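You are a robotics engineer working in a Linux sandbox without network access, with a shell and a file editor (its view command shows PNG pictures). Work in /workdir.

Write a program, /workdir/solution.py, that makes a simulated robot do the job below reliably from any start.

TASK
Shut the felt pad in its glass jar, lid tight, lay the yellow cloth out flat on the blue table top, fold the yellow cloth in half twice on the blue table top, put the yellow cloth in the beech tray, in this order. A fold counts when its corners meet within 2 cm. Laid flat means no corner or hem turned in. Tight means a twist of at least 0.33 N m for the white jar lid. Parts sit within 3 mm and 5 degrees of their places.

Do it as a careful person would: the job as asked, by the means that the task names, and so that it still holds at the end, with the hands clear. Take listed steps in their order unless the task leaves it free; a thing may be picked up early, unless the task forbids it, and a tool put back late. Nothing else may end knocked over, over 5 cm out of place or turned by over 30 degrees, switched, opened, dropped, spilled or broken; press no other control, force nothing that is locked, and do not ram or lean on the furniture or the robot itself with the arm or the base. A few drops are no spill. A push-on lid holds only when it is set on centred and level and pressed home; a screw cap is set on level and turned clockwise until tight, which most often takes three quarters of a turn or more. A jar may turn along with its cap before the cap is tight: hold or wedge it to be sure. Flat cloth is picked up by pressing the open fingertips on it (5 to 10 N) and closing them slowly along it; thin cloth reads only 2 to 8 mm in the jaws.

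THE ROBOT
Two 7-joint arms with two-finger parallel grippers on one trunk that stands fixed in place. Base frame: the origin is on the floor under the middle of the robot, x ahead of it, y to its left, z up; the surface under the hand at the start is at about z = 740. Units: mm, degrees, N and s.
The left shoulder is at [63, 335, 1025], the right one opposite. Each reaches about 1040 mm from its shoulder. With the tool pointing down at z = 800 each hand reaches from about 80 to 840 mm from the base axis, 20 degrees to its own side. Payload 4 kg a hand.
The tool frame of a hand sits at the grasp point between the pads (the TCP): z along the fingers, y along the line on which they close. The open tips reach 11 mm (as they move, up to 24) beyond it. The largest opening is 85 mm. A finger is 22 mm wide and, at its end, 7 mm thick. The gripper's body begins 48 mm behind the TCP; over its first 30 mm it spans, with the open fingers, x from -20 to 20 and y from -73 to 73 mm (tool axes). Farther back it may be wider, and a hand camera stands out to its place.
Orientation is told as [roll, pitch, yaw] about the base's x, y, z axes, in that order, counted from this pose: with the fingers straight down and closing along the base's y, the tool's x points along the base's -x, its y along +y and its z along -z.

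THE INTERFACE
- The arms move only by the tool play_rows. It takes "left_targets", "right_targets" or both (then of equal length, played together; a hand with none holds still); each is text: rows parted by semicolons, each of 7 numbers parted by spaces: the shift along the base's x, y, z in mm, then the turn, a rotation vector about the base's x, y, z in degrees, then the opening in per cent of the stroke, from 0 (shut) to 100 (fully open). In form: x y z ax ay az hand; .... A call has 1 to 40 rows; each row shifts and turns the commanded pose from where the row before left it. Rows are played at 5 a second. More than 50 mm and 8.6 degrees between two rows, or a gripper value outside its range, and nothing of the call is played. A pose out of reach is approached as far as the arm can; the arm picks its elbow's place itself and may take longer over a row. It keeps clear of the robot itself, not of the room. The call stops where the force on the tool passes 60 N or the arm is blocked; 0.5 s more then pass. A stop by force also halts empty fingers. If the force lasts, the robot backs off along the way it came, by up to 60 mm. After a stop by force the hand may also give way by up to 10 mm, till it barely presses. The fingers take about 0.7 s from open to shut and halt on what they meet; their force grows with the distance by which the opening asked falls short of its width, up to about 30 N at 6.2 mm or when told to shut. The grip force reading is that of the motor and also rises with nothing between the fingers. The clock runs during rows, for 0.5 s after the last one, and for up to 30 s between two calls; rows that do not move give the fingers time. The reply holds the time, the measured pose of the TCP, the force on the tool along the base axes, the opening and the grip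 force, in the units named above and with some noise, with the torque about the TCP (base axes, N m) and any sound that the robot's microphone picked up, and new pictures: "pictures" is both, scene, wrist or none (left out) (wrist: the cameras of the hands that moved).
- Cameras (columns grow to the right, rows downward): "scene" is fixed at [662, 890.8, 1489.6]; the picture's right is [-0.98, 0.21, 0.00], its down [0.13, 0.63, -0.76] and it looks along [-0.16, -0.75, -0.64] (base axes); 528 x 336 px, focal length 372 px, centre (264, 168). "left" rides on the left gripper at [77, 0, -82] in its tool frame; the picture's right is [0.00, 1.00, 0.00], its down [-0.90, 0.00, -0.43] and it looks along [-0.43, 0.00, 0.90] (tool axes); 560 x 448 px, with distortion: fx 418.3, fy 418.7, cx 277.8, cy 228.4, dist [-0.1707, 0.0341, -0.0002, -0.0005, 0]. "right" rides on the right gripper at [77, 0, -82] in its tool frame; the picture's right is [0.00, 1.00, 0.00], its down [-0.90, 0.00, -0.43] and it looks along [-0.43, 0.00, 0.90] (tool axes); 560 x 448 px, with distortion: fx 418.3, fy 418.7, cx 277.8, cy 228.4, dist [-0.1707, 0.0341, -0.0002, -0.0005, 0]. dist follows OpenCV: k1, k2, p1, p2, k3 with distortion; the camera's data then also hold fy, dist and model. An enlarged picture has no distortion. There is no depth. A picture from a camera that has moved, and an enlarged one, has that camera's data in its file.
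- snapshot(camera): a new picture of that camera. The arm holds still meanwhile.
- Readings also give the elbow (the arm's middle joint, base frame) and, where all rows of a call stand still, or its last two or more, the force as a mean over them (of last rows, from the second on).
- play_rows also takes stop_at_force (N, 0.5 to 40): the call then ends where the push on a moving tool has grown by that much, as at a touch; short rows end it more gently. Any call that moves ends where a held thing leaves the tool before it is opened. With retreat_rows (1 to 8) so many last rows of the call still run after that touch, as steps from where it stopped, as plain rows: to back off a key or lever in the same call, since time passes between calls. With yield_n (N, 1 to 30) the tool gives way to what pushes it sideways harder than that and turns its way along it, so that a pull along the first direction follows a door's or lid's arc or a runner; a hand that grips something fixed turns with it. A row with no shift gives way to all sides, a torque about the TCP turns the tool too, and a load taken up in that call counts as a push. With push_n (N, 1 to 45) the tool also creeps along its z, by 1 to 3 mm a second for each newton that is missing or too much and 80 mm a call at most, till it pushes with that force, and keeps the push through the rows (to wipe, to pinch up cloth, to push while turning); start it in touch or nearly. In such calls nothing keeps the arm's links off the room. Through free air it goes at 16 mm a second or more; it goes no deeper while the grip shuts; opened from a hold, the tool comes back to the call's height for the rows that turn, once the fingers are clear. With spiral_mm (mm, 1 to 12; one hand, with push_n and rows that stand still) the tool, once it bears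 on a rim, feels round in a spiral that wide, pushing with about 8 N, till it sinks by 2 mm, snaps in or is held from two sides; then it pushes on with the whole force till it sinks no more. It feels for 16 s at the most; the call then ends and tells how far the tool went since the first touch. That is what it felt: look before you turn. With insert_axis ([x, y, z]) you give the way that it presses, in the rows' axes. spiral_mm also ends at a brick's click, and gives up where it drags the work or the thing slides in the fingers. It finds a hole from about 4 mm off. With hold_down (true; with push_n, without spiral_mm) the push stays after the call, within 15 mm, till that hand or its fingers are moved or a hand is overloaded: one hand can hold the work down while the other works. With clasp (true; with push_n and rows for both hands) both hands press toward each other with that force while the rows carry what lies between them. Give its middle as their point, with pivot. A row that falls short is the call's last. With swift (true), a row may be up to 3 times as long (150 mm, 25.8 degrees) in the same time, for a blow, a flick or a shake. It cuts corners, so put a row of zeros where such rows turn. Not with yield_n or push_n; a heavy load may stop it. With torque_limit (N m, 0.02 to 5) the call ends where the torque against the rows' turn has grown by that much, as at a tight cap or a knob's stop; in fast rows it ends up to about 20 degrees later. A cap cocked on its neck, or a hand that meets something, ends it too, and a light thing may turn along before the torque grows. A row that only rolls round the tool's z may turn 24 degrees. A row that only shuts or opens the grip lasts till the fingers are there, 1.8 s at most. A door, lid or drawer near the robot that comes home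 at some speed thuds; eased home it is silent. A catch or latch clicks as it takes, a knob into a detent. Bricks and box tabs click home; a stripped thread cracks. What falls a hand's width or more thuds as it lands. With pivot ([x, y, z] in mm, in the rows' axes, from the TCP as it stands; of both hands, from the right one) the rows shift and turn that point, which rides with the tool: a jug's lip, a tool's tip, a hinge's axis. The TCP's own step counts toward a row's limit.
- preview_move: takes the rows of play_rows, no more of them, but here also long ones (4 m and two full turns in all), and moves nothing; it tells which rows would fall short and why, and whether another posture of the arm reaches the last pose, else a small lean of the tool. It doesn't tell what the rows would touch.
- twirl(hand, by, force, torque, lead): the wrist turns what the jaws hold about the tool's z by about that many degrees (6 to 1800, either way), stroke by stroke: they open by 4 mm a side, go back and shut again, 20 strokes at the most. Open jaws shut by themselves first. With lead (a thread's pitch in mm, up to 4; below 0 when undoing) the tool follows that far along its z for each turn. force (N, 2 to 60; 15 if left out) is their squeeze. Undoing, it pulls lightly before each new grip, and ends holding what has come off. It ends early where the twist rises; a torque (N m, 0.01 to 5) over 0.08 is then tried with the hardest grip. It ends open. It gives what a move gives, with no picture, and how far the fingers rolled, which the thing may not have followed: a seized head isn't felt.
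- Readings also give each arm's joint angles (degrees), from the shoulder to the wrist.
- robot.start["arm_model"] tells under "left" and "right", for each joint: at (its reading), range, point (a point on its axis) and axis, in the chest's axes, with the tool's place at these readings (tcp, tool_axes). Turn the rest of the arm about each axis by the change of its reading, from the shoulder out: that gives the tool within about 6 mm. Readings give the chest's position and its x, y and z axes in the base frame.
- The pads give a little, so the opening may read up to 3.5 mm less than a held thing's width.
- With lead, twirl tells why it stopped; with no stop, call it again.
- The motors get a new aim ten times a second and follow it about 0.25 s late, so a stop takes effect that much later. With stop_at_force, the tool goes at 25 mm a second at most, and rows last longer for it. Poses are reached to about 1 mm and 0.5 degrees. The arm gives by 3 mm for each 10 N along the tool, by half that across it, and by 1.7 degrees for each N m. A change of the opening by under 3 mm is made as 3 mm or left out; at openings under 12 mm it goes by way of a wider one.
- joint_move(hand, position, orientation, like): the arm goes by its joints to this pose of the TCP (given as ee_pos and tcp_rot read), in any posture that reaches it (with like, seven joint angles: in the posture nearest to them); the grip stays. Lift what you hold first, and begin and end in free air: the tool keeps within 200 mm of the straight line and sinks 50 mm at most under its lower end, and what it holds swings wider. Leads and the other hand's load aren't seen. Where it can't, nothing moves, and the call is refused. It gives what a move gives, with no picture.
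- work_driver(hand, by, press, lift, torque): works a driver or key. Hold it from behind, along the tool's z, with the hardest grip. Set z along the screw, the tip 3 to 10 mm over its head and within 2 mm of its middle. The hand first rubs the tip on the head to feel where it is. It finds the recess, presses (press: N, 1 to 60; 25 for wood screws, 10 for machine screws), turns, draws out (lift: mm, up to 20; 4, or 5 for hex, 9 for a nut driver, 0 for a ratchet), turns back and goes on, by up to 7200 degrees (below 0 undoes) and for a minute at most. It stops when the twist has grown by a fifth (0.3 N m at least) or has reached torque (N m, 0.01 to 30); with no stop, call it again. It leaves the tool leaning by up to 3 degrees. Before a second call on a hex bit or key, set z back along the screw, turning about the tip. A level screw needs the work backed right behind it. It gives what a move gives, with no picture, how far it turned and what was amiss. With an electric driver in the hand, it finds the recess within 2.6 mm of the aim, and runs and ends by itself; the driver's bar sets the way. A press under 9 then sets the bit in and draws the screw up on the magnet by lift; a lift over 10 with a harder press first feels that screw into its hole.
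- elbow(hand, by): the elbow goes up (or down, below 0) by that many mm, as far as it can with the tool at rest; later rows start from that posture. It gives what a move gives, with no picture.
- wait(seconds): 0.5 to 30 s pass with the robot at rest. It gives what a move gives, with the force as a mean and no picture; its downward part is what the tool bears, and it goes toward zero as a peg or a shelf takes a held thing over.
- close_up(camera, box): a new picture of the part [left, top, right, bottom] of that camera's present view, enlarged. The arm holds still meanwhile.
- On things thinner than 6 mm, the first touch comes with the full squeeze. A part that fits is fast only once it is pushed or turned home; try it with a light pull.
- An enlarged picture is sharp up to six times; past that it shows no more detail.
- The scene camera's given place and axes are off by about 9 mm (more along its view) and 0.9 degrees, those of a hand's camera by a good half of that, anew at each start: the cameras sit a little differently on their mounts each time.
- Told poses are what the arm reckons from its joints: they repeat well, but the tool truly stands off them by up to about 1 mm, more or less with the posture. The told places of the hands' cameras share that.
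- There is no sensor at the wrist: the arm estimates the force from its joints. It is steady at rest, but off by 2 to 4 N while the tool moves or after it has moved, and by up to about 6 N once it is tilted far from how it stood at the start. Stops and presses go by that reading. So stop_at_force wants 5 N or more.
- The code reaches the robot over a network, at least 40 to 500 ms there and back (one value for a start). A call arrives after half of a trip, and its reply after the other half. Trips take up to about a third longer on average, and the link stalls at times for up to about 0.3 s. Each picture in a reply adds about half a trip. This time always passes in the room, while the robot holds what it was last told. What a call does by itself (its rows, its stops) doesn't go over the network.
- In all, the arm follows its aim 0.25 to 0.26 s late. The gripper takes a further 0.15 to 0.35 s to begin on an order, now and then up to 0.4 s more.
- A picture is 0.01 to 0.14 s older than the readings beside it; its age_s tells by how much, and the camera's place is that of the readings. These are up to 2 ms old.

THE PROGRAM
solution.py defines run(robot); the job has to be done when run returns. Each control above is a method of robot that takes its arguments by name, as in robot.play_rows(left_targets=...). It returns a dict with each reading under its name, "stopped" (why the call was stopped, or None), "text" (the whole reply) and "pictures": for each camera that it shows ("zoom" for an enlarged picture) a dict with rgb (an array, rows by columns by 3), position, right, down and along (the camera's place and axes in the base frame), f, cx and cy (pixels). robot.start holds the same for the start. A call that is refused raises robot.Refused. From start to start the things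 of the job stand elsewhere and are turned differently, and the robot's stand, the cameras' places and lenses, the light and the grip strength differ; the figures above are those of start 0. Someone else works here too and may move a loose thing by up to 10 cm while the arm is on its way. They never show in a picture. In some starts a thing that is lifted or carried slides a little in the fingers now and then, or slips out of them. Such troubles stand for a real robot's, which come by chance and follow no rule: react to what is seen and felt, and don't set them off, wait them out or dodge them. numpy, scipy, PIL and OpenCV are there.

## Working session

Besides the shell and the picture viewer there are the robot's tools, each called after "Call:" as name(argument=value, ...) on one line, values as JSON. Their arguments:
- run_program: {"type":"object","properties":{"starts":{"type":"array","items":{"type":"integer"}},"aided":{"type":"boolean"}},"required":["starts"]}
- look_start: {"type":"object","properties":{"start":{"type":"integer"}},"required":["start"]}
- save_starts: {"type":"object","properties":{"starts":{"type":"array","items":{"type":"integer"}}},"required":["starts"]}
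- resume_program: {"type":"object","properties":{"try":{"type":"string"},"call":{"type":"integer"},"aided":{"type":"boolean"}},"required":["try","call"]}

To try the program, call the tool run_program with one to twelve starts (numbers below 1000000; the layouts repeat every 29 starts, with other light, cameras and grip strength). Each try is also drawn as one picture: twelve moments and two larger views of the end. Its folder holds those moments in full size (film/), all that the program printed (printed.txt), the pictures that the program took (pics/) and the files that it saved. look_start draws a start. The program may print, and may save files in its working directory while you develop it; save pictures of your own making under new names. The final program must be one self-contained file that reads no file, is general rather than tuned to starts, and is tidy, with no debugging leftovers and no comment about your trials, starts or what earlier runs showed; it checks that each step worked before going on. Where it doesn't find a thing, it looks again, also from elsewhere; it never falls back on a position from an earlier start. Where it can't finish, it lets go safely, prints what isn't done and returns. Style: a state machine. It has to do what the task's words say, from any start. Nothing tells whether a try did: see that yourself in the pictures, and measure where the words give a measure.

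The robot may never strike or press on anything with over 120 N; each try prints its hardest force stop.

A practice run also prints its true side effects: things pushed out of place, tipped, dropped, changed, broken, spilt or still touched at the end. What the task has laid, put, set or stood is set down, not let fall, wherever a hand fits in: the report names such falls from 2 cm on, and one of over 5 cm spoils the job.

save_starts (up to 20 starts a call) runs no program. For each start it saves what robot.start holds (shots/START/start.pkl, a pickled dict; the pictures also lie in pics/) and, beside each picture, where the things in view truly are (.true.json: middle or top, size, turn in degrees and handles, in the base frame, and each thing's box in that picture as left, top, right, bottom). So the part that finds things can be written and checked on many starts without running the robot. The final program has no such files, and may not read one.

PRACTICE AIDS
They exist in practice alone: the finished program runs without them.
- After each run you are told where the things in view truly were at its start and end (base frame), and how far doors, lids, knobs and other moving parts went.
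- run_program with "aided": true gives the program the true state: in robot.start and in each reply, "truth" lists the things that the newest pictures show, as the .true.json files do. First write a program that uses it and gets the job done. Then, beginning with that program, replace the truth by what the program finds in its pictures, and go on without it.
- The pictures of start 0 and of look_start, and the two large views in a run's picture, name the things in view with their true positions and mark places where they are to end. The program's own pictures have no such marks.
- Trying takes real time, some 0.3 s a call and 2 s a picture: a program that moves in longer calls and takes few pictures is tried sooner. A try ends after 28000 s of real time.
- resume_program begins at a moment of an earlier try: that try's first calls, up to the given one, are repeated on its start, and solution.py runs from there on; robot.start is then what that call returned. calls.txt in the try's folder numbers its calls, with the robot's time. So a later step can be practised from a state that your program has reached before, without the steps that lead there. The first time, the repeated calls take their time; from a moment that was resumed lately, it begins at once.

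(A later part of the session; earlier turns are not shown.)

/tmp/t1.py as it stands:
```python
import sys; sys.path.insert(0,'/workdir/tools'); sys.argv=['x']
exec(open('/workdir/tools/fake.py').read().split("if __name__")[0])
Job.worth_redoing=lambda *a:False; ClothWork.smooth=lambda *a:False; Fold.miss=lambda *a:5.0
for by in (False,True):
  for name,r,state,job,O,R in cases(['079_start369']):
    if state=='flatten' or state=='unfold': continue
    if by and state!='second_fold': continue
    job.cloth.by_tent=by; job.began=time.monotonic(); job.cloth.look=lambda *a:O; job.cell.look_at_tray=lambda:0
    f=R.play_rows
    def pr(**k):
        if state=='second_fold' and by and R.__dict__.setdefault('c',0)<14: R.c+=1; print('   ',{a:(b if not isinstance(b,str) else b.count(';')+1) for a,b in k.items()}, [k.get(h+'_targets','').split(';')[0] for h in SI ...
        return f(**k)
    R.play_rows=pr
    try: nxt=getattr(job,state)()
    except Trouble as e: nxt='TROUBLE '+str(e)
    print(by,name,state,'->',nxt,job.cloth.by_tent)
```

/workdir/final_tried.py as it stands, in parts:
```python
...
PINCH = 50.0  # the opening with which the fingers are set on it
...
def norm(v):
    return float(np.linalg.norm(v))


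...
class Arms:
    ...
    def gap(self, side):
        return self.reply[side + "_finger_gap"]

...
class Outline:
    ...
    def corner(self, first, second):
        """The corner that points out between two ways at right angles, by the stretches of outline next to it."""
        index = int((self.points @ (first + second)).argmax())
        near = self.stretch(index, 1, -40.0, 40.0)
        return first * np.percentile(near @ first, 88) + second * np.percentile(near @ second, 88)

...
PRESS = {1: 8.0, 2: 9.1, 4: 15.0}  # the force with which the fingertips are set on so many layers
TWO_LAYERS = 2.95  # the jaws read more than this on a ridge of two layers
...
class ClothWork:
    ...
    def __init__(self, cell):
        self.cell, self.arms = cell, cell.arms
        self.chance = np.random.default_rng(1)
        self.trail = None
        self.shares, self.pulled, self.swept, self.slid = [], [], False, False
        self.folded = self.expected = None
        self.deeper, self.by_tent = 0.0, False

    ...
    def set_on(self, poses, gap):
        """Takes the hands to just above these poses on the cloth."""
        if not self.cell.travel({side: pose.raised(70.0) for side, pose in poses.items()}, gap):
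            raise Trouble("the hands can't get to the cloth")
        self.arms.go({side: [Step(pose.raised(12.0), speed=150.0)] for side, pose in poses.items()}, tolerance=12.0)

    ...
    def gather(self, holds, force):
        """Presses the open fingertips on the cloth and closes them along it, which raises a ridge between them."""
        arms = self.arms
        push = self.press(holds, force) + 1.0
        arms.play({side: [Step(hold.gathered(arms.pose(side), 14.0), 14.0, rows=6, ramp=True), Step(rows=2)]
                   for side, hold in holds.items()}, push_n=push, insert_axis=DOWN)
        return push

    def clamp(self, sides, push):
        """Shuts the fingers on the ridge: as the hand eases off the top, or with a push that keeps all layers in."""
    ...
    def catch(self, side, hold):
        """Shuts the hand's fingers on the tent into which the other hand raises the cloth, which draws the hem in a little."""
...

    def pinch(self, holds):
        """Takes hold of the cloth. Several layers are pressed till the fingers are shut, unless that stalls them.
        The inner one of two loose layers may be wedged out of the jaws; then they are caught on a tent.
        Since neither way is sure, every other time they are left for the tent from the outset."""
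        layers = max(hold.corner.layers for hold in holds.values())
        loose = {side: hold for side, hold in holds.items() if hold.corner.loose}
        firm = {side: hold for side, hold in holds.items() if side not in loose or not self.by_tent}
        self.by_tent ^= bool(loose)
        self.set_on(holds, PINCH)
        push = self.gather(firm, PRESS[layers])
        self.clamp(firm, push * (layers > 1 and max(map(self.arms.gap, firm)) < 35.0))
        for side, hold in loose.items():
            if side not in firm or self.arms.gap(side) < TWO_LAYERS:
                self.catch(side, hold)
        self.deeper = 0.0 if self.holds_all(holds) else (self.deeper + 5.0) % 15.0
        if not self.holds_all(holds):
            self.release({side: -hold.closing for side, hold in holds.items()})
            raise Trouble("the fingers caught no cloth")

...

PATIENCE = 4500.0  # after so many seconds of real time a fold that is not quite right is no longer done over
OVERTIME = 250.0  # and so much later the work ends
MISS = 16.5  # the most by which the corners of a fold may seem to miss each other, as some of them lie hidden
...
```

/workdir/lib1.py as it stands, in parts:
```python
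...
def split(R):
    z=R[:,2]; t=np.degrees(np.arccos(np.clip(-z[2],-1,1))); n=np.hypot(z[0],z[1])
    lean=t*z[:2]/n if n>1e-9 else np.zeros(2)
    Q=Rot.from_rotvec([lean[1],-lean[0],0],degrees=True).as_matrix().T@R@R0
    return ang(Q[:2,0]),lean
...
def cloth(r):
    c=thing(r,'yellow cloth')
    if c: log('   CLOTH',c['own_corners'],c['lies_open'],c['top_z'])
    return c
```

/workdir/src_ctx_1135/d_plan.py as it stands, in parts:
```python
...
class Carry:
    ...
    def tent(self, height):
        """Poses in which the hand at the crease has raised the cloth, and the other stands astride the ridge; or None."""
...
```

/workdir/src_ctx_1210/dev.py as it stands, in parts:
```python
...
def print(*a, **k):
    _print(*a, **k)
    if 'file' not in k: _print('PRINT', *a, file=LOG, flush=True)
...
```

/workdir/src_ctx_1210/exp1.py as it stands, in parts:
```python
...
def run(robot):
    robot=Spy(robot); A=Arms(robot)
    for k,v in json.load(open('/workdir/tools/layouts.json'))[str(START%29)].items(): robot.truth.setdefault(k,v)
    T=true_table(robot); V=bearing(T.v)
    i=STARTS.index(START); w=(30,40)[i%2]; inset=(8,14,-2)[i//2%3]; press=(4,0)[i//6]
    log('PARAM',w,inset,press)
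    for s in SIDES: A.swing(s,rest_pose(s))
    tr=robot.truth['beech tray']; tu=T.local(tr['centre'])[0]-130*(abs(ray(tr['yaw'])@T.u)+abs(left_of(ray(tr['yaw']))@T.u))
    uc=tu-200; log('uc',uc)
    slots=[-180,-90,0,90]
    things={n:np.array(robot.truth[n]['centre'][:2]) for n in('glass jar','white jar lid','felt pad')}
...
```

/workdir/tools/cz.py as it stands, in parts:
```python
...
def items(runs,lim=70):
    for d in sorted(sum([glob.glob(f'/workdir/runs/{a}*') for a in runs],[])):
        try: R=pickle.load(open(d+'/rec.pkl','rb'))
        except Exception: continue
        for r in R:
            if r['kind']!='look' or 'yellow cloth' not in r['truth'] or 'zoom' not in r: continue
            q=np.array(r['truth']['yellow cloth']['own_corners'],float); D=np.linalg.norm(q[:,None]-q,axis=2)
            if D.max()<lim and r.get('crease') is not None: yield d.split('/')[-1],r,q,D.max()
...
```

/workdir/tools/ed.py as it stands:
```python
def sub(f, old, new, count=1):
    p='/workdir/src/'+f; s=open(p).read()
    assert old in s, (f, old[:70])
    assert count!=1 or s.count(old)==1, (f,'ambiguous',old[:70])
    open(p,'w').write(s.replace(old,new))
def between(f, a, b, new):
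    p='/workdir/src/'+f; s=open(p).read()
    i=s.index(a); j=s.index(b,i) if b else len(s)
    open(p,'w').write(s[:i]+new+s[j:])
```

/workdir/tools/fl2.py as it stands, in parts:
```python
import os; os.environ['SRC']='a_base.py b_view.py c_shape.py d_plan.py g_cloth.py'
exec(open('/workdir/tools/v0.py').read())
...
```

Call:
run_program(starts=[400,401,402,403,404,405,406,407,408,409,410,411])

```text
start 400: the program ran to its end; ended at 1642 s after 670 calls; force stops 0; side effects: none; picture: runs/080_start400/film.png
truly, at the start (base frame, mm): glass jar middle [528.0, 192.0, 770.0], turned -171.0 degrees; felt pad middle [667.0, 165.0, 752.0], turned -179.0 degrees; white jar lid middle [649.0, 319.0, 747.0], turned -160.0 degrees; yellow cloth middle [638.0, -52.0, 763.0], its own corners [[626.0, -53.0, 741.0], [565.0, -149.0, 741.0], [737.0, -139.0, 741.0], [740.0, 63.0, 741.0]], 24% lying open; blue table top top [650.0, -90.0, 740.0], turned 90.0 degrees; cloth tray top [622.0, -310.0, 746.0], turned -104.0 degrees; beech tray middle [622.0, -310.0, 757.0], turned -104.0 degrees
truly, at the end (base frame, mm): glass jar middle [443.0, 379.0, 770.0], turned 118.0 degrees; white jar lid middle [443.0, 379.0, 796.0], turned -162.0 degrees; yellow cloth middle [614.0, -299.0, 750.0], its own corners [[720.0, -237.0, 747.0], [710.0, -229.0, 758.0], [713.0, -227.0, 748.0], [711.0, -227.0, 747.0]], 26% lying open; blue table top top [650.0, -90.0, 740.0], turned 90.0 degrees; cloth tray top [622.0, -310.0, 746.0], turned -104.0 degrees; short maple divider middle [365.0, 592.0, 769.0], turned -90.0 degrees; short maple divider middle [365.0, 622.0, 769.0], turned -90.0 degrees; short maple divider middle [365.0, 652.0, 769.0],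 turned -90.0 degrees; short maple divider middle [365.0, 682.0, 769.0], turned -90.0 degrees; short maple divider middle [365.0, 712.0, 769.0], turned -90.0 degrees; slotted holder middle [365.0, 682.0, 750.0], turned -90.0 degrees; red wedge middle [519.0, 685.0, 752.0], turned -90.0 degrees; short maple divider middle [365.0, 742.0, 769.0], turned -90.0 degrees; short maple divider middle [365.0, 772.0, 769.0], turned -90.0 degrees; red wedge middle [519.0, 800.0, 752.0], turned -90.0 degrees
second_fold: the corners seem to meet within 10 mm
stow: the corners seem to meet within 154 mm
second_fold: the corners seem to meet within 4 mm
stow: the corners seem to meet within 10 mm
check: the corners seem to meet within 22 mm
second_fold: the corners seem to meet within 4 mm
stow: the corners seem to meet within 16 mm
check: the corners seem to meet within 11 mm
The job is done.

start 401: the program ran to its end; ended at 1932 s after 740 calls; force stops 0; side effects: none; picture: runs/080_start401/film.png
truly, at the start (base frame, mm): glass jar middle [384.0, 474.0, 770.0], turned -122.0 degrees; felt pad middle [416.0, 554.0, 752.0], turned -98.0 degrees; white jar lid middle [304.0, 693.0, 747.0], turned 102.0 degrees; yellow cloth middle [653.0, 476.0, 762.0], its own corners [[621.0, 467.0, 741.0], [610.0, 339.0, 741.0], [703.0, 477.0, 742.0], [698.0, 608.0, 741.0]], 27% lying open; blue table top top [629.0, 431.0, 740.0], turned 135.0 degrees; cloth tray top [775.0, 290.0, 746.0], turned -56.0 degrees
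truly, at the end (base frame, mm): glass jar middle [169.0, 617.0, 770.0], turned -148.0 degrees; white jar lid middle [169.0, 617.0, 796.0], turned 137.0 degrees; yellow cloth middle [492.0, 567.0, 745.0], its own corners [[727.0, 575.0, 748.0], [518.0, 428.0, 752.0], [317.0, 503.0, 743.0], [539.0, 733.0, 741.0]], 73% lying open; blue table top top [629.0, 431.0, 740.0], turned 135.0 degrees; cloth tray top [775.0, 290.0, 746.0], turned -56.0 degrees
tighten: the jar has been moved
flatten: the fingers caught no cloth
second_fold: the corners seem to meet within 14 mm
stow: the corners seem to meet within 176 mm
second_fold: the corners seem to meet within 18 mm
Not done: the cloth is not folded twice; the cloth is not in the tray

start 402: the program ran to its end; ended at 1958 s after 782 calls; force stops 2, the hardest at 60 N; side effects: none; picture: runs/080_start402/film.png
truly, at the start (base frame, mm): glass jar middle [502.0, 249.0, 770.0], turned 66.0 degrees; felt pad middle [769.0, 145.0, 752.0], turned 118.0 degrees; white jar lid middle [513.0, 352.0, 747.0], turned 101.0 degrees; yellow cloth middle [663.0, 55.0, 765.0], its own corners [[645.0, 51.0, 741.0], [613.0, -58.0, 741.0], [743.0, 5.0, 741.0], [687.0, 208.0, 741.0]], 20% lying open; blue table top top [600.0, -40.0, 740.0], turned 90.0 degrees; cloth tray top [613.0, -296.0, 746.0], turned -124.0 degrees; beech tray middle [613.0, -296.0, 757.0], turned -124.0 degrees; short maple divider middle [315.0, 642.0, 769.0], turned -90.0 degrees
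truly, at the end (base frame, mm): glass jar middle [404.0, 421.0, 770.0], turned 15.0 degrees; white jar lid middle [404.0, 421.0, 796.0], turned 117.0 degrees; yellow cloth middle [689.0, 103.0, 745.0], its own corners [[556.0, 251.0, 746.0], [611.0, -97.0, 745.0], [658.0, -50.0, 752.0], [723.0, 277.0, 742.0]], 51% lying open; blue table top top [600.0, -40.0, 740.0], turned 90.0 degrees; cloth tray top [613.0, -296.0, 746.0], turned -124.0 degrees; beech tray middle [613.0, -296.0, 757.0], turned -124.0 degrees
pad: the pad can't be gripped where it is
tighten: the jar has been moved
second_fold: the corners seem to meet within 18 mm
second_fold: the corners seem to meet within 6 mm
stow: the corners seem to meet within 28 mm
Not done: the cloth is not folded twice; the cloth is not in the tray

start 403: the program ran to its end; ended at 1682 s after 711 calls; force stops 0; side effects: none; picture: runs/080_start403/film.png
truly, at the start (base frame, mm): glass jar middle [566.0, 164.0, 770.0], turned -117.0 degrees; felt pad middle [640.0, 314.0, 752.0], turned -115.0 degrees; white jar lid middle [479.0, 311.0, 747.0], turned -100.0 degrees; yellow cloth middle [695.0, 1.0, 762.0], its own corners [[678.0, 10.0, 741.0], [589.0, -84.0, 741.0], [787.0, -66.0, 741.0], [830.0, 84.0, 741.0]], 29% lying open; blue table top top [650.0, -90.0, 740.0], turned 90.0 degrees; cloth tray top [679.0, -391.0, 746.0], turned -110.0 degrees; beech tray middle [679.0, -391.0, 757.0], turned -110.0 degrees
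truly, at the end (base frame, mm): glass jar middle [445.0, 381.0, 770.0], turned -74.0 degrees; white jar lid middle [445.0, 381.0, 796.0], turned -88.0 degrees; yellow cloth middle [666.0, -374.0, 750.0], its own corners [[598.0, -270.0, 751.0], [601.0, -274.0, 747.0], [592.0, -281.0, 747.0], [596.0, -275.0, 756.0]], 27% lying open; blue table top top [650.0, -90.0, 740.0], turned 90.0 degrees; cloth tray top [679.0, -391.0, 746.0], turned -110.0 degrees; beech tray middle [679.0, -391.0, 757.0], turned -110.0 degrees
second_fold: the corners seem to meet within 4 mm
stow: the corners seem to meet within 140 mm
unfold: the fingers caught no cloth
second_fold: the corners seem to meet within 6 mm
stow: the corners seem to meet within 21 mm
second_fold: the corners seem to meet within 4 mm
stow: the corners seem to meet within 17 mm
Not done: the cloth is not folded twice; the cloth is not in the tray

start 404: the program ran to its end; ended at 997 s after 446 calls; force stops 0; side effects: none; picture: runs/080_start404/film.png
truly, at the start (base frame, mm): glass jar middle [655.0, 201.0, 770.0], turned 64.0 degrees; felt pad middle [619.0, 292.0, 752.0], turned -49.0 degrees; white jar lid middle [491.0, 396.0, 747.0], turned -75.0 degrees; yellow cloth middle [616.0, -36.0, 759.0], its own corners [[603.0, -41.0, 741.0], [528.0, -121.0, 741.0], [728.0, -77.0, 741.0], [685.0, 61.0, 741.0]], 24% lying open; cloth tray top [626.0, -373.0, 746.0], turned -78.0 degrees; beech tray middle [626.0, -373.0, 757.0], turned -78.0 degrees
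truly, at the end (base frame, mm): glass jar middle [761.0, 423.0, 770.0], turned 36.0 degrees; white jar lid middle [761.0, 423.0, 796.0], turned -32.0 degrees; yellow cloth middle [616.0, -362.0, 749.0], its own corners [[509.0, -305.0, 747.0], [516.0, -296.0, 750.0], [514.0, -295.0, 748.0], [515.0, -295.0, 747.0]], 26% lying open; blue table top top [600.0, -40.0, 740.0], turned 90.0 degrees; cloth tray top [626.0, -373.0, 746.0], turned -78.0 degrees; short maple divider middle [315.0, 642.0, 769.0], turned -90.0 degrees; short maple divider middle [315.0, 672.0, 769.0], turned -90.0 degrees; short maple divider middle [315.0, 702.0, 769.0], turned -90.0 degrees; short maple divider middle [315.0, 732.0, 769.0], turned -90.0 degrees; red wedge middle [469.0, 735.0, 752.0], turned -90.0 degrees; slotted holder middle [315.0, 732.0, 750.0], turned -90.0 degrees; short maple divider middle [315.0, 762.0, 769.0], turned -90.0 degrees; short maple divider middle [315.0, 792.0, 769.0], turned -90.0 degrees; short maple divider middle [315.0, 822.0, 769.0], turned -90.0 degrees
second_fold: the corners seem to meet within 5 mm
stow: the corners seem to meet within 13 mm
check: the corners seem to meet within 11 mm
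The job is done.

start 405: the program ran to its end; ended at 1447 s after 601 calls; force stops 1, the hardest at 60 N; side effects: none; picture: runs/080_start405/film.png
truly, at the start (base frame, mm): glass jar middle [607.0, 236.0, 770.0], turned 167.0 degrees; felt pad middle [774.0, 293.0, 752.0], turned 50.0 degrees; white jar lid middle [571.0, 346.0, 747.0], turned -25.0 degrees; yellow cloth middle [735.0, 92.0, 762.0], its own corners [[707.0, 96.0, 741.0], [670.0, -17.0, 741.0], [822.0, 68.0, 741.0], [805.0, 238.0, 741.0]], 24% lying open; blue table top top [700.0, 10.0, 740.0], turned 90.0 degrees; cloth tray top [648.0, -279.0, 746.0], turned -94.0 degrees; short maple divider middle [415.0, 692.0, 769.0], turned -90.0 degrees; short maple divider middle [415.0, 722.0, 769.0], turned -90.0 degrees; short maple divider middle [415.0, 752.0, 769.0], turned -90.0 degrees; short maple divider middle [415.0, 782.0, 769.0], turned -90.0 degrees; short maple divider middle [415.0, 812.0, 769.0], turned -90.0 degrees; slotted holder middle [415.0, 782.0, 750.0], turned -90.0 degrees; short maple divider middle [415.0, 842.0, 769.0], turned -90.0 degrees; short maple divider middle [415.0, 872.0, 769.0], turned -90.0 degrees; red wedge middle [569.0, 785.0, 752.0], turned -90.0 degrees; red wedge middle [569.0, 900.0, 752.0], turned -90.0 degrees
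truly, at the end (base frame, mm): glass jar middle [508.0, 480.0, 770.0], turned 92.0 degrees; white jar lid middle [508.0, 480.0, 796.0], turned -19.0 degrees; yellow cloth middle [639.0, -249.0, 750.0], its own corners [[575.0, -156.0, 750.0], [563.0, -156.0, 747.0], [566.0, -158.0, 747.0], [562.0, -162.0, 762.0]], 26% lying open; blue table top top [700.0, 10.0, 740.0], turned 90.0 degrees; cloth tray top [648.0, -278.0, 746.0], turned -94.0 degrees
second_fold: the corners seem to meet within 36 mm
flatten: the fingers caught no cloth
flatten: the fingers caught no cloth
second_fold: the corners seem to meet within 14 mm
stow: the corners seem to meet within 13 mm
check: the corners seem to meet within 10 mm
The job is done.

start 406: the program ran to its end; ended at 1822 s after 751 calls; force stops 1, the hardest at 60 N; side effects: none; picture: runs/080_start406/film.png
truly, at the start (base frame, mm): glass jar middle [453.0, 191.0, 770.0], turned -68.0 degrees; felt pad middle [549.0, 279.0, 752.0], turned -8.0 degrees; white jar lid middle [563.0, 423.0, 747.0], turned -176.0 degrees; yellow cloth middle [593.0, 35.0, 763.0], its own corners [[574.0, 23.0, 741.0], [547.0, -94.0, 741.0], [671.0, 83.0, 741.0], [580.0, 193.0, 741.0]], 27% lying open; cloth tray top [573.0, -310.0, 746.0], turned -62.0 degrees; beech tray middle [573.0, -310.0, 757.0], turned -62.0 degrees
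truly, at the end (base frame, mm): glass jar middle [402.0, 470.0, 770.0], turned -101.0 degrees; white jar lid middle [402.0, 470.0, 796.0], turned -149.0 degrees; yellow cloth middle [465.0, 141.0, 746.0], its own corners [[398.0, 252.0, 741.0], [369.0, 214.0, 742.0], [369.0, 214.0, 744.0], [362.0, 200.0, 743.0]], 28% lying open; blue table top top [600.0, 10.0, 740.0], turned 90.0 degrees; cloth tray top [573.0, -310.0, 746.0], turned -62.0 degrees; beech tray middle [573.0, -310.0, 757.0], turned -62.0 degrees
second_fold: the corners seem to meet within 12 mm
stow: the corners seem to meet within 17 mm
second_fold: the corners seem to meet within 4 mm
stow: the corners seem to meet within 57 mm
second_fold: the corners seem to meet within 4 mm
Not done: the cloth is not folded twice; the cloth is not in the tray

start 407: the program ran to its end; ended at 606 s after 245 calls; force stops 0; side effects: none; picture: runs/080_start407/film.png
truly, at the start (base frame, mm): glass jar middle [484.0, 370.0, 770.0], turned 10.0 degrees; felt pad middle [564.0, 238.0, 752.0], turned -35.0 degrees; white jar lid middle [613.0, 140.0, 747.0], turned 20.0 degrees; yellow cloth middle [601.0, -11.0, 762.0], its own corners [[583.0, 0.0, 741.0], [535.0, -122.0, 741.0], [710.0, -72.0, 741.0], [640.0, 126.0, 741.0]], 26% lying open; blue table top top [650.0, -90.0, 740.0], turned 90.0 degrees; cloth tray top [565.0, -375.0, 746.0], turned -89.0 degrees; short maple divider middle [365.0, 592.0, 769.0], turned -90.0 degrees; short maple divider middle [365.0, 622.0, 769.0], turned -90.0 degrees; short maple divider middle [365.0, 652.0, 769.0], turned -90.0 degrees; red wedge middle [519.0, 685.0, 752.0], turned -90.0 degrees; beech tray middle [565.0, -375.0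, 757.0], turned -89.0 degrees
truly, at the end (base frame, mm): glass jar middle [486.0, 371.0, 770.0], turned -73.0 degrees; white jar lid middle [486.0, 371.0, 796.0], turned 80.0 degrees; yellow cloth middle [554.0, -346.0, 750.0], its own corners [[467.0, -267.0, 766.0], [477.0, -262.0, 747.0], [484.0, -260.0, 748.0], [484.0, -260.0, 750.0]], 26% lying open; blue table top top [650.0, -90.0, 740.0], turned 90.0 degrees; cloth tray top [566.0, -375.0, 746.0], turned -89.0 degrees; short maple divider middle [365.0, 592.0, 769.0], turned -90.0 degrees; short maple divider middle [365.0, 622.0, 769.0], turned -90.0 degrees; short maple divider middle [365.0, 652.0, 769.0], turned -90.0 degrees; short maple divider middle [365.0, 682.0, 769.0], turned -90.0 degrees; short maple divider middle [365.0, 712.0, 769.0], turned -90.0 degrees; slotted holder middle [365.0, 682.0, 750.0], turned -90.0 degrees; red wedge middle [519.0, 685.0, 752.0], turned -90.0 degrees; short maple divider middle [365.0, 742.0, 769.0], turned -90.0 degrees; short maple divider middle [365.0, 772.0, 769.0], turned -90.0 degrees; red wedge middle [519.0, 800.0, 752.0], turned -90.0 degrees
second_fold: the corners seem to meet within 4 mm
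stow: the corners seem to meet within 14 mm
check: the corners seem to meet within 10 mm
The job is done.

start 408: the program ran to its end; ended at 920 s after 382 calls; force stops 0; side effects: none; picture: runs/080_start408/film.png
truly, at the start (base frame, mm): glass jar middle [612.0, 187.0, 770.0], turned -160.0 degrees; felt pad middle [550.0, 278.0, 752.0], turned -2.0 degrees; white jar lid middle [770.0, 248.0, 747.0], turned 6.0 degrees; yellow cloth middle [717.0, 25.0, 761.0], its own corners [[686.0, 22.0, 741.0], [735.0, -98.0, 766.0], [781.0, -11.0, 741.0], [741.0, 164.0, 741.0]], 25% lying open; blue table top top [700.0, -90.0, 740.0], turned 90.0 degrees; cloth tray top [753.0, -402.0, 746.0], turned -69.0 degrees; short maple divider middle [415.0, 652.0, 769.0], turned -90.0 degrees; short maple divider middle [415.0, 682.0, 769.0], turned -90.0 degrees; short maple divider middle [415.0, 622.0, 769.0], turned -90.0 degrees; short maple divider middle [415.0, 712.0, 769.0], turned -90.0 degrees; short maple divider middle [415.0, 592.0, 769.0], turned -90.0 degrees; short maple divider middle [415.0, 742.0, 769.0], turned -90.0 degrees; short maple divider middle [415.0, 772.0, 769.0], turned -90.0 degrees; slotted holder middle [415.0, 682.0, 750.0], turned -90.0 degrees; red wedge middle [569.0, 685.0, 752.0], turned -90.0 degrees; red wedge middle [569.0, 800.0, 752.0], turned -90.0 degrees
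truly, at the end (base frame, mm): glass jar middle [505.0, 375.0, 770.0], turned 134.0 degrees; white jar lid middle [505.0, 375.0, 796.0], turned 37.0 degrees; yellow cloth middle [747.0, -391.0, 750.0], its own corners [[804.0, -283.0, 750.0], [802.0, -282.0, 748.0], [808.0, -288.0, 747.0], [801.0, -283.0, 759.0]], 27% lying open; blue table top top [700.0, -90.0, 740.0], turned 90.0 degrees; cloth tray top [753.0, -402.0, 746.0], turned -69.0 degrees; short maple divider middle [415.0, 592.0, 769.0], turned -90.0 degrees; short maple divider middle [415.0, 622.0, 769.0], turned -90.0 degrees; short maple divider middle [415.0, 652.0, 769.0], turned -90.0 degrees; short maple divider middle [415.0, 682.0, 769.0], turned -90.0 degrees; short maple divider middle [415.0, 712.0, 769.0], turned -90.0 degrees; slotted holder middle [415.0, 682.0, 750.0], turned -90.0 degrees; short maple divider middle [415.0, 742.0, 769.0], turned -90.0 degrees; short maple divider middle [415.0, 772.0, 769.0], turned -90.0 degrees
second_fold: the corners seem to meet within 4 mm
stow: the corners seem to meet within 11 mm
check: the corners seem to meet within 9 mm
The job is done.

start 409: the program ran to its end; ended at 1745 s after 727 calls; force stops 0; side effects: none; picture: runs/080_start409/film.png
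truly, at the start (base frame, mm): glass jar middle [612.0, 37.0, 770.0], turned 30.0 degrees; felt pad middle [754.0, 148.0, 752.0], turned -19.0 degrees; white jar lid middle [623.0, 242.0, 747.0], turned 144.0 degrees; yellow cloth middle [683.0, -120.0, 764.0], its own corners [[663.0, -126.0, 741.0], [650.0, -242.0, 741.0], [787.0, -109.0, 741.0], [732.0, 23.0, 749.0]], 22% lying open; blue table top top [700.0, -140.0, 740.0], turned 90.0 degrees; cloth tray top [734.0, -454.0, 746.0], turned -98.0 degrees
truly, at the end (base frame, mm): glass jar middle [501.0, 321.0, 770.0], turned -173.0 degrees; white jar lid middle [501.0, 321.0, 796.0], turned -3.0 degrees; yellow cloth middle [713.0, -4.0, 742.0], its own corners [[525.0, 160.0, 741.0], [539.0, -179.0, 750.0], [903.0, -140.0, 741.0], [895.0, 173.0, 742.0]], 93% lying open; blue table top top [700.0, -140.0, 740.0], turned 90.0 degrees; cloth tray top [734.0, -454.0, 746.0], turned -98.0 degrees
tighten: the jar has been moved
second_fold: the corners seem to meet within 4 mm
stow: the corners seem to meet within 26 mm
Not done: the cloth is not folded twice; the cloth is not in the tray

start 410: the program ran to its end; ended at 1838 s after 723 calls; force stops 0; side effects: none; picture: runs/080_start410/film.png
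truly, at the start (base frame, mm): glass jar middle [828.0, -214.0, 770.0], turned 134.0 degrees; felt pad middle [524.0, -245.0, 752.0], turned -52.0 degrees; white jar lid middle [583.0, -157.0, 747.0], turned 114.0 degrees; yellow cloth middle [534.0, -504.0, 762.0], its own corners [[517.0, -490.0, 741.0], [434.0, -565.0, 741.0], [632.0, -595.0, 741.0], [637.0, -448.0, 741.0]], 25% lying open; cloth tray top [343.0, -748.0, 746.0], turned -141.0 degrees; beech tray middle [343.0, -748.0, 757.0], turned -141.0 degrees
truly, at the end (base frame, mm): glass jar middle [697.0, -29.0, 770.0], turned 20.0 degrees; white jar lid middle [697.0, -29.0, 796.0], turned 81.0 degrees; yellow cloth middle [593.0, -369.0, 742.0], its own corners [[604.0, -117.0, 741.0], [843.0, -364.0, 747.0], [580.0, -624.0, 741.0], [357.0, -376.0, 759.0]], 98% lying open; blue table top top [502.0, -488.0, 740.0], turned 45.0 degrees; cloth tray top [343.0, -748.0, 746.0], turned -141.0 degrees; beech tray middle [343.0, -748.0, 757.0], turned -141.0 degrees
second_fold: the corners seem to meet within 21 mm
Not done: the cloth is not folded twice; the cloth is not in the tray

start 411: the program ran to its end; ended at 1778 s after 769 calls; force stops 1, the hardest at 60 N; side effects: none; picture: runs/080_start411/film.png
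truly, at the start (base frame, mm): glass jar middle [706.0, 252.0, 770.0], turned 171.0 degrees; felt pad middle [463.0, 374.0, 752.0], turned -146.0 degrees; white jar lid middle [563.0, 424.0, 747.0], turned -58.0 degrees; yellow cloth middle [631.0, 142.0, 766.0], its own corners [[628.0, 129.0, 741.0], [583.0, 28.0, 741.0], [717.0, 102.0, 741.0], [662.0, 266.0, 741.0]], 19% lying open; blue table top top [600.0, 10.0, 740.0], turned 90.0 degrees; cloth tray top [596.0, -304.0, 746.0], turned -117.0 degrees; beech tray middle [596.0, -304.0, 757.0], turned -117.0 degrees
truly, at the end (base frame, mm): glass jar middle [766.0, 470.0, 770.0], turned -61.0 degrees; white jar lid middle [766.0, 470.0, 796.0], turned -150.0 degrees; yellow cloth middle [614.0, 110.0, 742.0], its own corners [[438.0, 291.0, 741.0], [440.0, -55.0, 753.0], [776.0, -70.0, 743.0], [765.0, 285.0, 745.0]], 90% lying open; blue table top top [600.0, 10.0, 740.0], turned 90.0 degrees; cloth tray top [596.0, -304.0, 746.0], turned -117.0 degrees; beech tray middle [596.0, -304.0, 757.0], turned -117.0 degrees
tighten: the jar has been moved
tighten: joint_move was refused: it found no way there; nothing moved
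second_fold: the corners seem to meet within 4 mm
stow: the corners seem to meet within 131 mm
second_fold: the corners seem to meet within 10 mm
second_fold: the fingers caught no cloth
second_fold: the corners seem to meet within 62 mm
Not done: the cloth is not folded twice; the cloth is not in the tray
```

```bash
cd /workdir && python - <<'E'
import sys,re; sys.path.insert(0,'/workdir/tools')
from ed import *
g='g_cloth.py'
between(g,'    def pinch(self, holds):','        self.deeper = 0.0 if self.holds_all','''    def pinch(self, holds):
        """Takes hold of the cloth. Several layers are pressed till the fingers are shut, unless that stalls them.
        The inner one of two loose layers may be wedged out of the jaws; then both are caught on a tent."""
        layers = max(hold.corner.layers for hold in holds.values())
        self.set_on(holds, PINCH)
        push = self.gather(holds, PRESS[layers])
        self.clamp(holds, push * (layers > 1 and max(map(self.arms.gap, holds)) < 35.0))
        for side, hold in holds.items():
            if hold.corner.loose and self.arms.gap(side) < TWO_LAYERS:
                self.catch(side, hold)
''')
sub(g,'self.deeper, self.by_tent = 0.0, False','self.deeper = 0.0')
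sub('h_job.py','PATIENCE = 4500.0','PATIENCE = 23500.0'); sub('h_job.py','OVERTIME = 250.0','OVERTIME = 2500.0')
E
tools/b.sh; diff final_tried.py solution.py; python -m py_compile solution.py && echo compiled
python - <<'E'
import cv2,glob,numpy as np
ims=[]
for s in (400,403,404,405,407,408):
    d=f'/workdir/runs/080_start{s}'
    f=sorted(glob.glob(d+'/pics/*zoom.png'),key=lambda f:int(f.split('/')[-1].split('_')[0]))[-1]
    im=cv2.resize(cv2.imread(f),(480,380)); cv2.putText(im,f'{s} '+f.split('/')[-1],(4,18),0,0.6,(0,0,255),2); ims.append(im)
cv2.imwrite('/workdir/out/m.png',np.vstack([np.hstack(ims[:3]),np.hstack(ims[3:])]))
Q={400:[[720,-237,747],[710,-229,758],[713,-227,748],[711,-227,747]],403:[[598,-270,751],[601,-274,747],[592,-281,747],[596,-275,756]],404:[[509,-305,747],[516,-296,750],[514,-295,748],[515,-295,747]],405:[[575,-156,750],[563,-156,747],[566,-158,747],[562,-162,762]],407:[[467,-267,766],[477,-262,747],[484,-260,748],[484,-260,750]],408:[[804,-283,750],[802,-282,748],[808,-288,747],[801,-283,759]]}
for s,q in Q.items():
    q=np.array(q,float); print(s,np.linalg.norm(q[:,None]-q,axis=2).max().round(1),np.linalg.norm(q[:,None,:2]-q[:,:2],axis=2).max().round(1))
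E
tail -3 runs/080_start403/calls.txt | cut -c1-200
```

```text
2330 solution.py
1752c1752
<         self.deeper, self.by_tent = 0.0, False
---
>         self.deeper = 0.0
1853,1854c1853
<         The inner one of two loose layers may be wedged out of the jaws; then they are caught on a tent.
<         Since neither way is sure, every other time they are left for the tent from the outset."""
---
>         The inner one of two loose layers may be wedged out of the jaws; then both are caught on a tent."""
1856,1858d1854
<         loose = {side: hold for side, hold in holds.items() if hold.corner.loose}
<         firm = {side: hold for side, hold in holds.items() if side not in loose or not self.by_tent}
<         self.by_tent ^= bool(loose)
1860,1863c1856,1859
<         push = self.gather(firm, PRESS[layers])
<         self.clamp(firm, push * (layers > 1 and max(map(self.arms.gap, firm)) < 35.0))
<         for side, hold in loose.items():
<             if side not in firm or self.arms.gap(side) < TWO_LAYERS:
---
>         push = self.gather(holds, PRESS[layers])
>         self.clamp(holds, push * (layers > 1 and max(map(self.arms.gap, holds)) < 35.0))
>         for side, hold in holds.items():
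>             if hold.corner.loose and self.arms.gap(side) < TWO_LAYERS:
2146,2147c2142,2143
< PATIENCE = 4500.0  # after so many seconds of real time a fold that is not quite right is no longer done over
< OVERTIME = 250.0  # and so much later the work ends
---
> PATIENCE = 23500.0  # after so many seconds of real time a fold that is not quite right is no longer done over
> OVERTIME = 2500.0  # and so much later the work ends
compiled
400 16.9 13.5
403 13.2 12.5
404 11.8 11.7
405 18.7 14.3
407 25.7 18.4
408 14.8 8.6
709 1677.2 s play_rows
710 1679.8 s play_rows
711 1681.6 s play_rows
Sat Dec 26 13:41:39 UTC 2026
```

View /workdir/out/m.png

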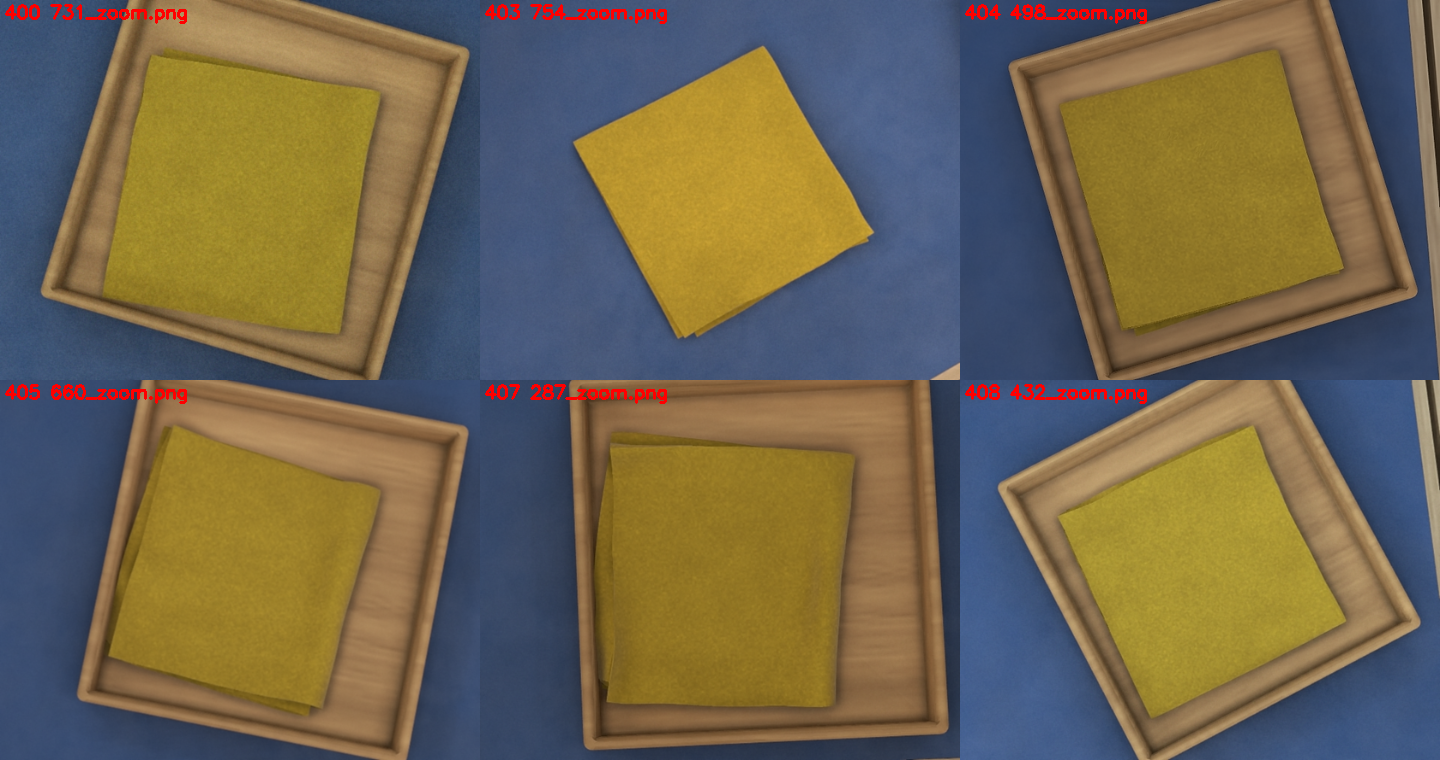

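```bash
cd /workdir && sed -n '/^def tows/,/^def tugs/p' src/d_plan.py | cut -c1-170; tools/b.sh dev.py >/dev/null; sed -i 's/for by in (False,True):/for by in (False,):/; s/job.cloth.by_tent=by; //; s/,job.cloth.by_tent)/)/' /tmp/t1.py; timeout 60 python /tmp/t1.py 2>&1 | cut -c1-200; tools/b.sh; grep -c by_tent solution.py; grep -n -E "^(PATIENCE|OVERTIME|MISS)" solution.py
```

```text
def tows(top, tray, hitch, crease, length):
    """The ways into the tray, for cloth that is held at `hitch` and trails `length` back from its crease."""
    for way in (tray.u, tray.v, -tray.u, -tray.v):
        rim, goal = tray.centre - way * TRAY_HALF.mean(), tray.centre + way * (length / 2 - SCOOP + 5.0)
        if (rim - hitch) @ way < 20.0 or way @ top.u < 0.6:
            continue
        for lead, ahead in itertools.product(range(5), (50.0, 100.0, 200.0)):
            places, headings = tow_to(goal, way, hitch, crease, lead, ahead)
            over = int(np.argmax((places - rim) @ way > 0.0))
            skew, aside = abs(wrap(headings[over] - bearing(way))), abs((places[over] - rim) @ left_of(way))
            turns = headings - bearing(crease)
            if norm(places[-1] - goal) < 1.0 and skew < 35.0 and aside < 25.0 and top.margin(places) > 40.0:
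                rising = np.interp([tray.margin(xy) for xy in places], [-120.0, -45.0], [24.0, CREST])
                heights = TOP + np.minimum(rising, np.interp(np.linalg.norm(places - goal, axis=1), [0.0, 150.0], [40.0, CREST]))
                heights[-1] = TRAY_FLOOR + 7.0
                yield Tow(places, heights, turns, 0.4 * np.abs(np.diff(turns, prepend=0.0)).sum() + skew + aside + 0.5 * len(places))


def routes_to_tow(table, outline, crease, tows_from):
    """Pinches at the middle of the last crease, with routes along the tows and the way that the cloth then points; the
    cheapest first. The cloth never hangs free, for then its inner layer would slide out."""
    corners, found = outline.corners(), []
    k = min(range(4), key=lambda k: side_corners(corners, k)[0].inward @ crease)
    ends, length = side_corners(corners, k), sides_of(corners)[[k - 1, k - 3]].mean()
    middle = replace(ends[0], point=(ends[0].point + ends[1].point) / 2, inset=0.0, outer=SCOOP - PINCH, exact=True, layers=4, roll=12.0)
    for holds in pinches(table, [middle], outline, 1.0):
        (side, hold), = holds.items()
        for tow in sorted(tows_from(hold.point, -hold.closing, length), key=lambda tow: tow.cost)[:4]:
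            carry = Carry(table, holds, tow.turns[-1])
            marks = [({side: xy}, z, carry.turn - turn) for xy, z, turn in zip(tow.places, tow.heights, tow.turns)]
            route = carry.route([({side: hold.point}, max(TOP + 20.0, tow.heights[0] - 30.0), carry.turn), *marks[:-1], (*marks[-1], 34.0)])
            if route:
                cost = hold.cost + tow.cost + np.mean([cost_of(poses) for poses in route])
                found.append((cost, holds, route, turned(-hold.closing, carry.turn)))
    return [item[1:] for item in sorted(found, key=lambda item: item[0])]
False 079_start369 second_fold -> stow
False 079_start369 stow -> check
2330 solution.py
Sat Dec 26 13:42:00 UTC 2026
0
2142:PATIENCE = 23500.0  # after so many seconds of real time a fold that is not quite right is no longer done over
2143:OVERTIME = 2500.0  # and so much later the work ends
2144:MISS = 16.5  # the most by which the corners of a fold may seem to miss each other, as some of them lie hidden
```

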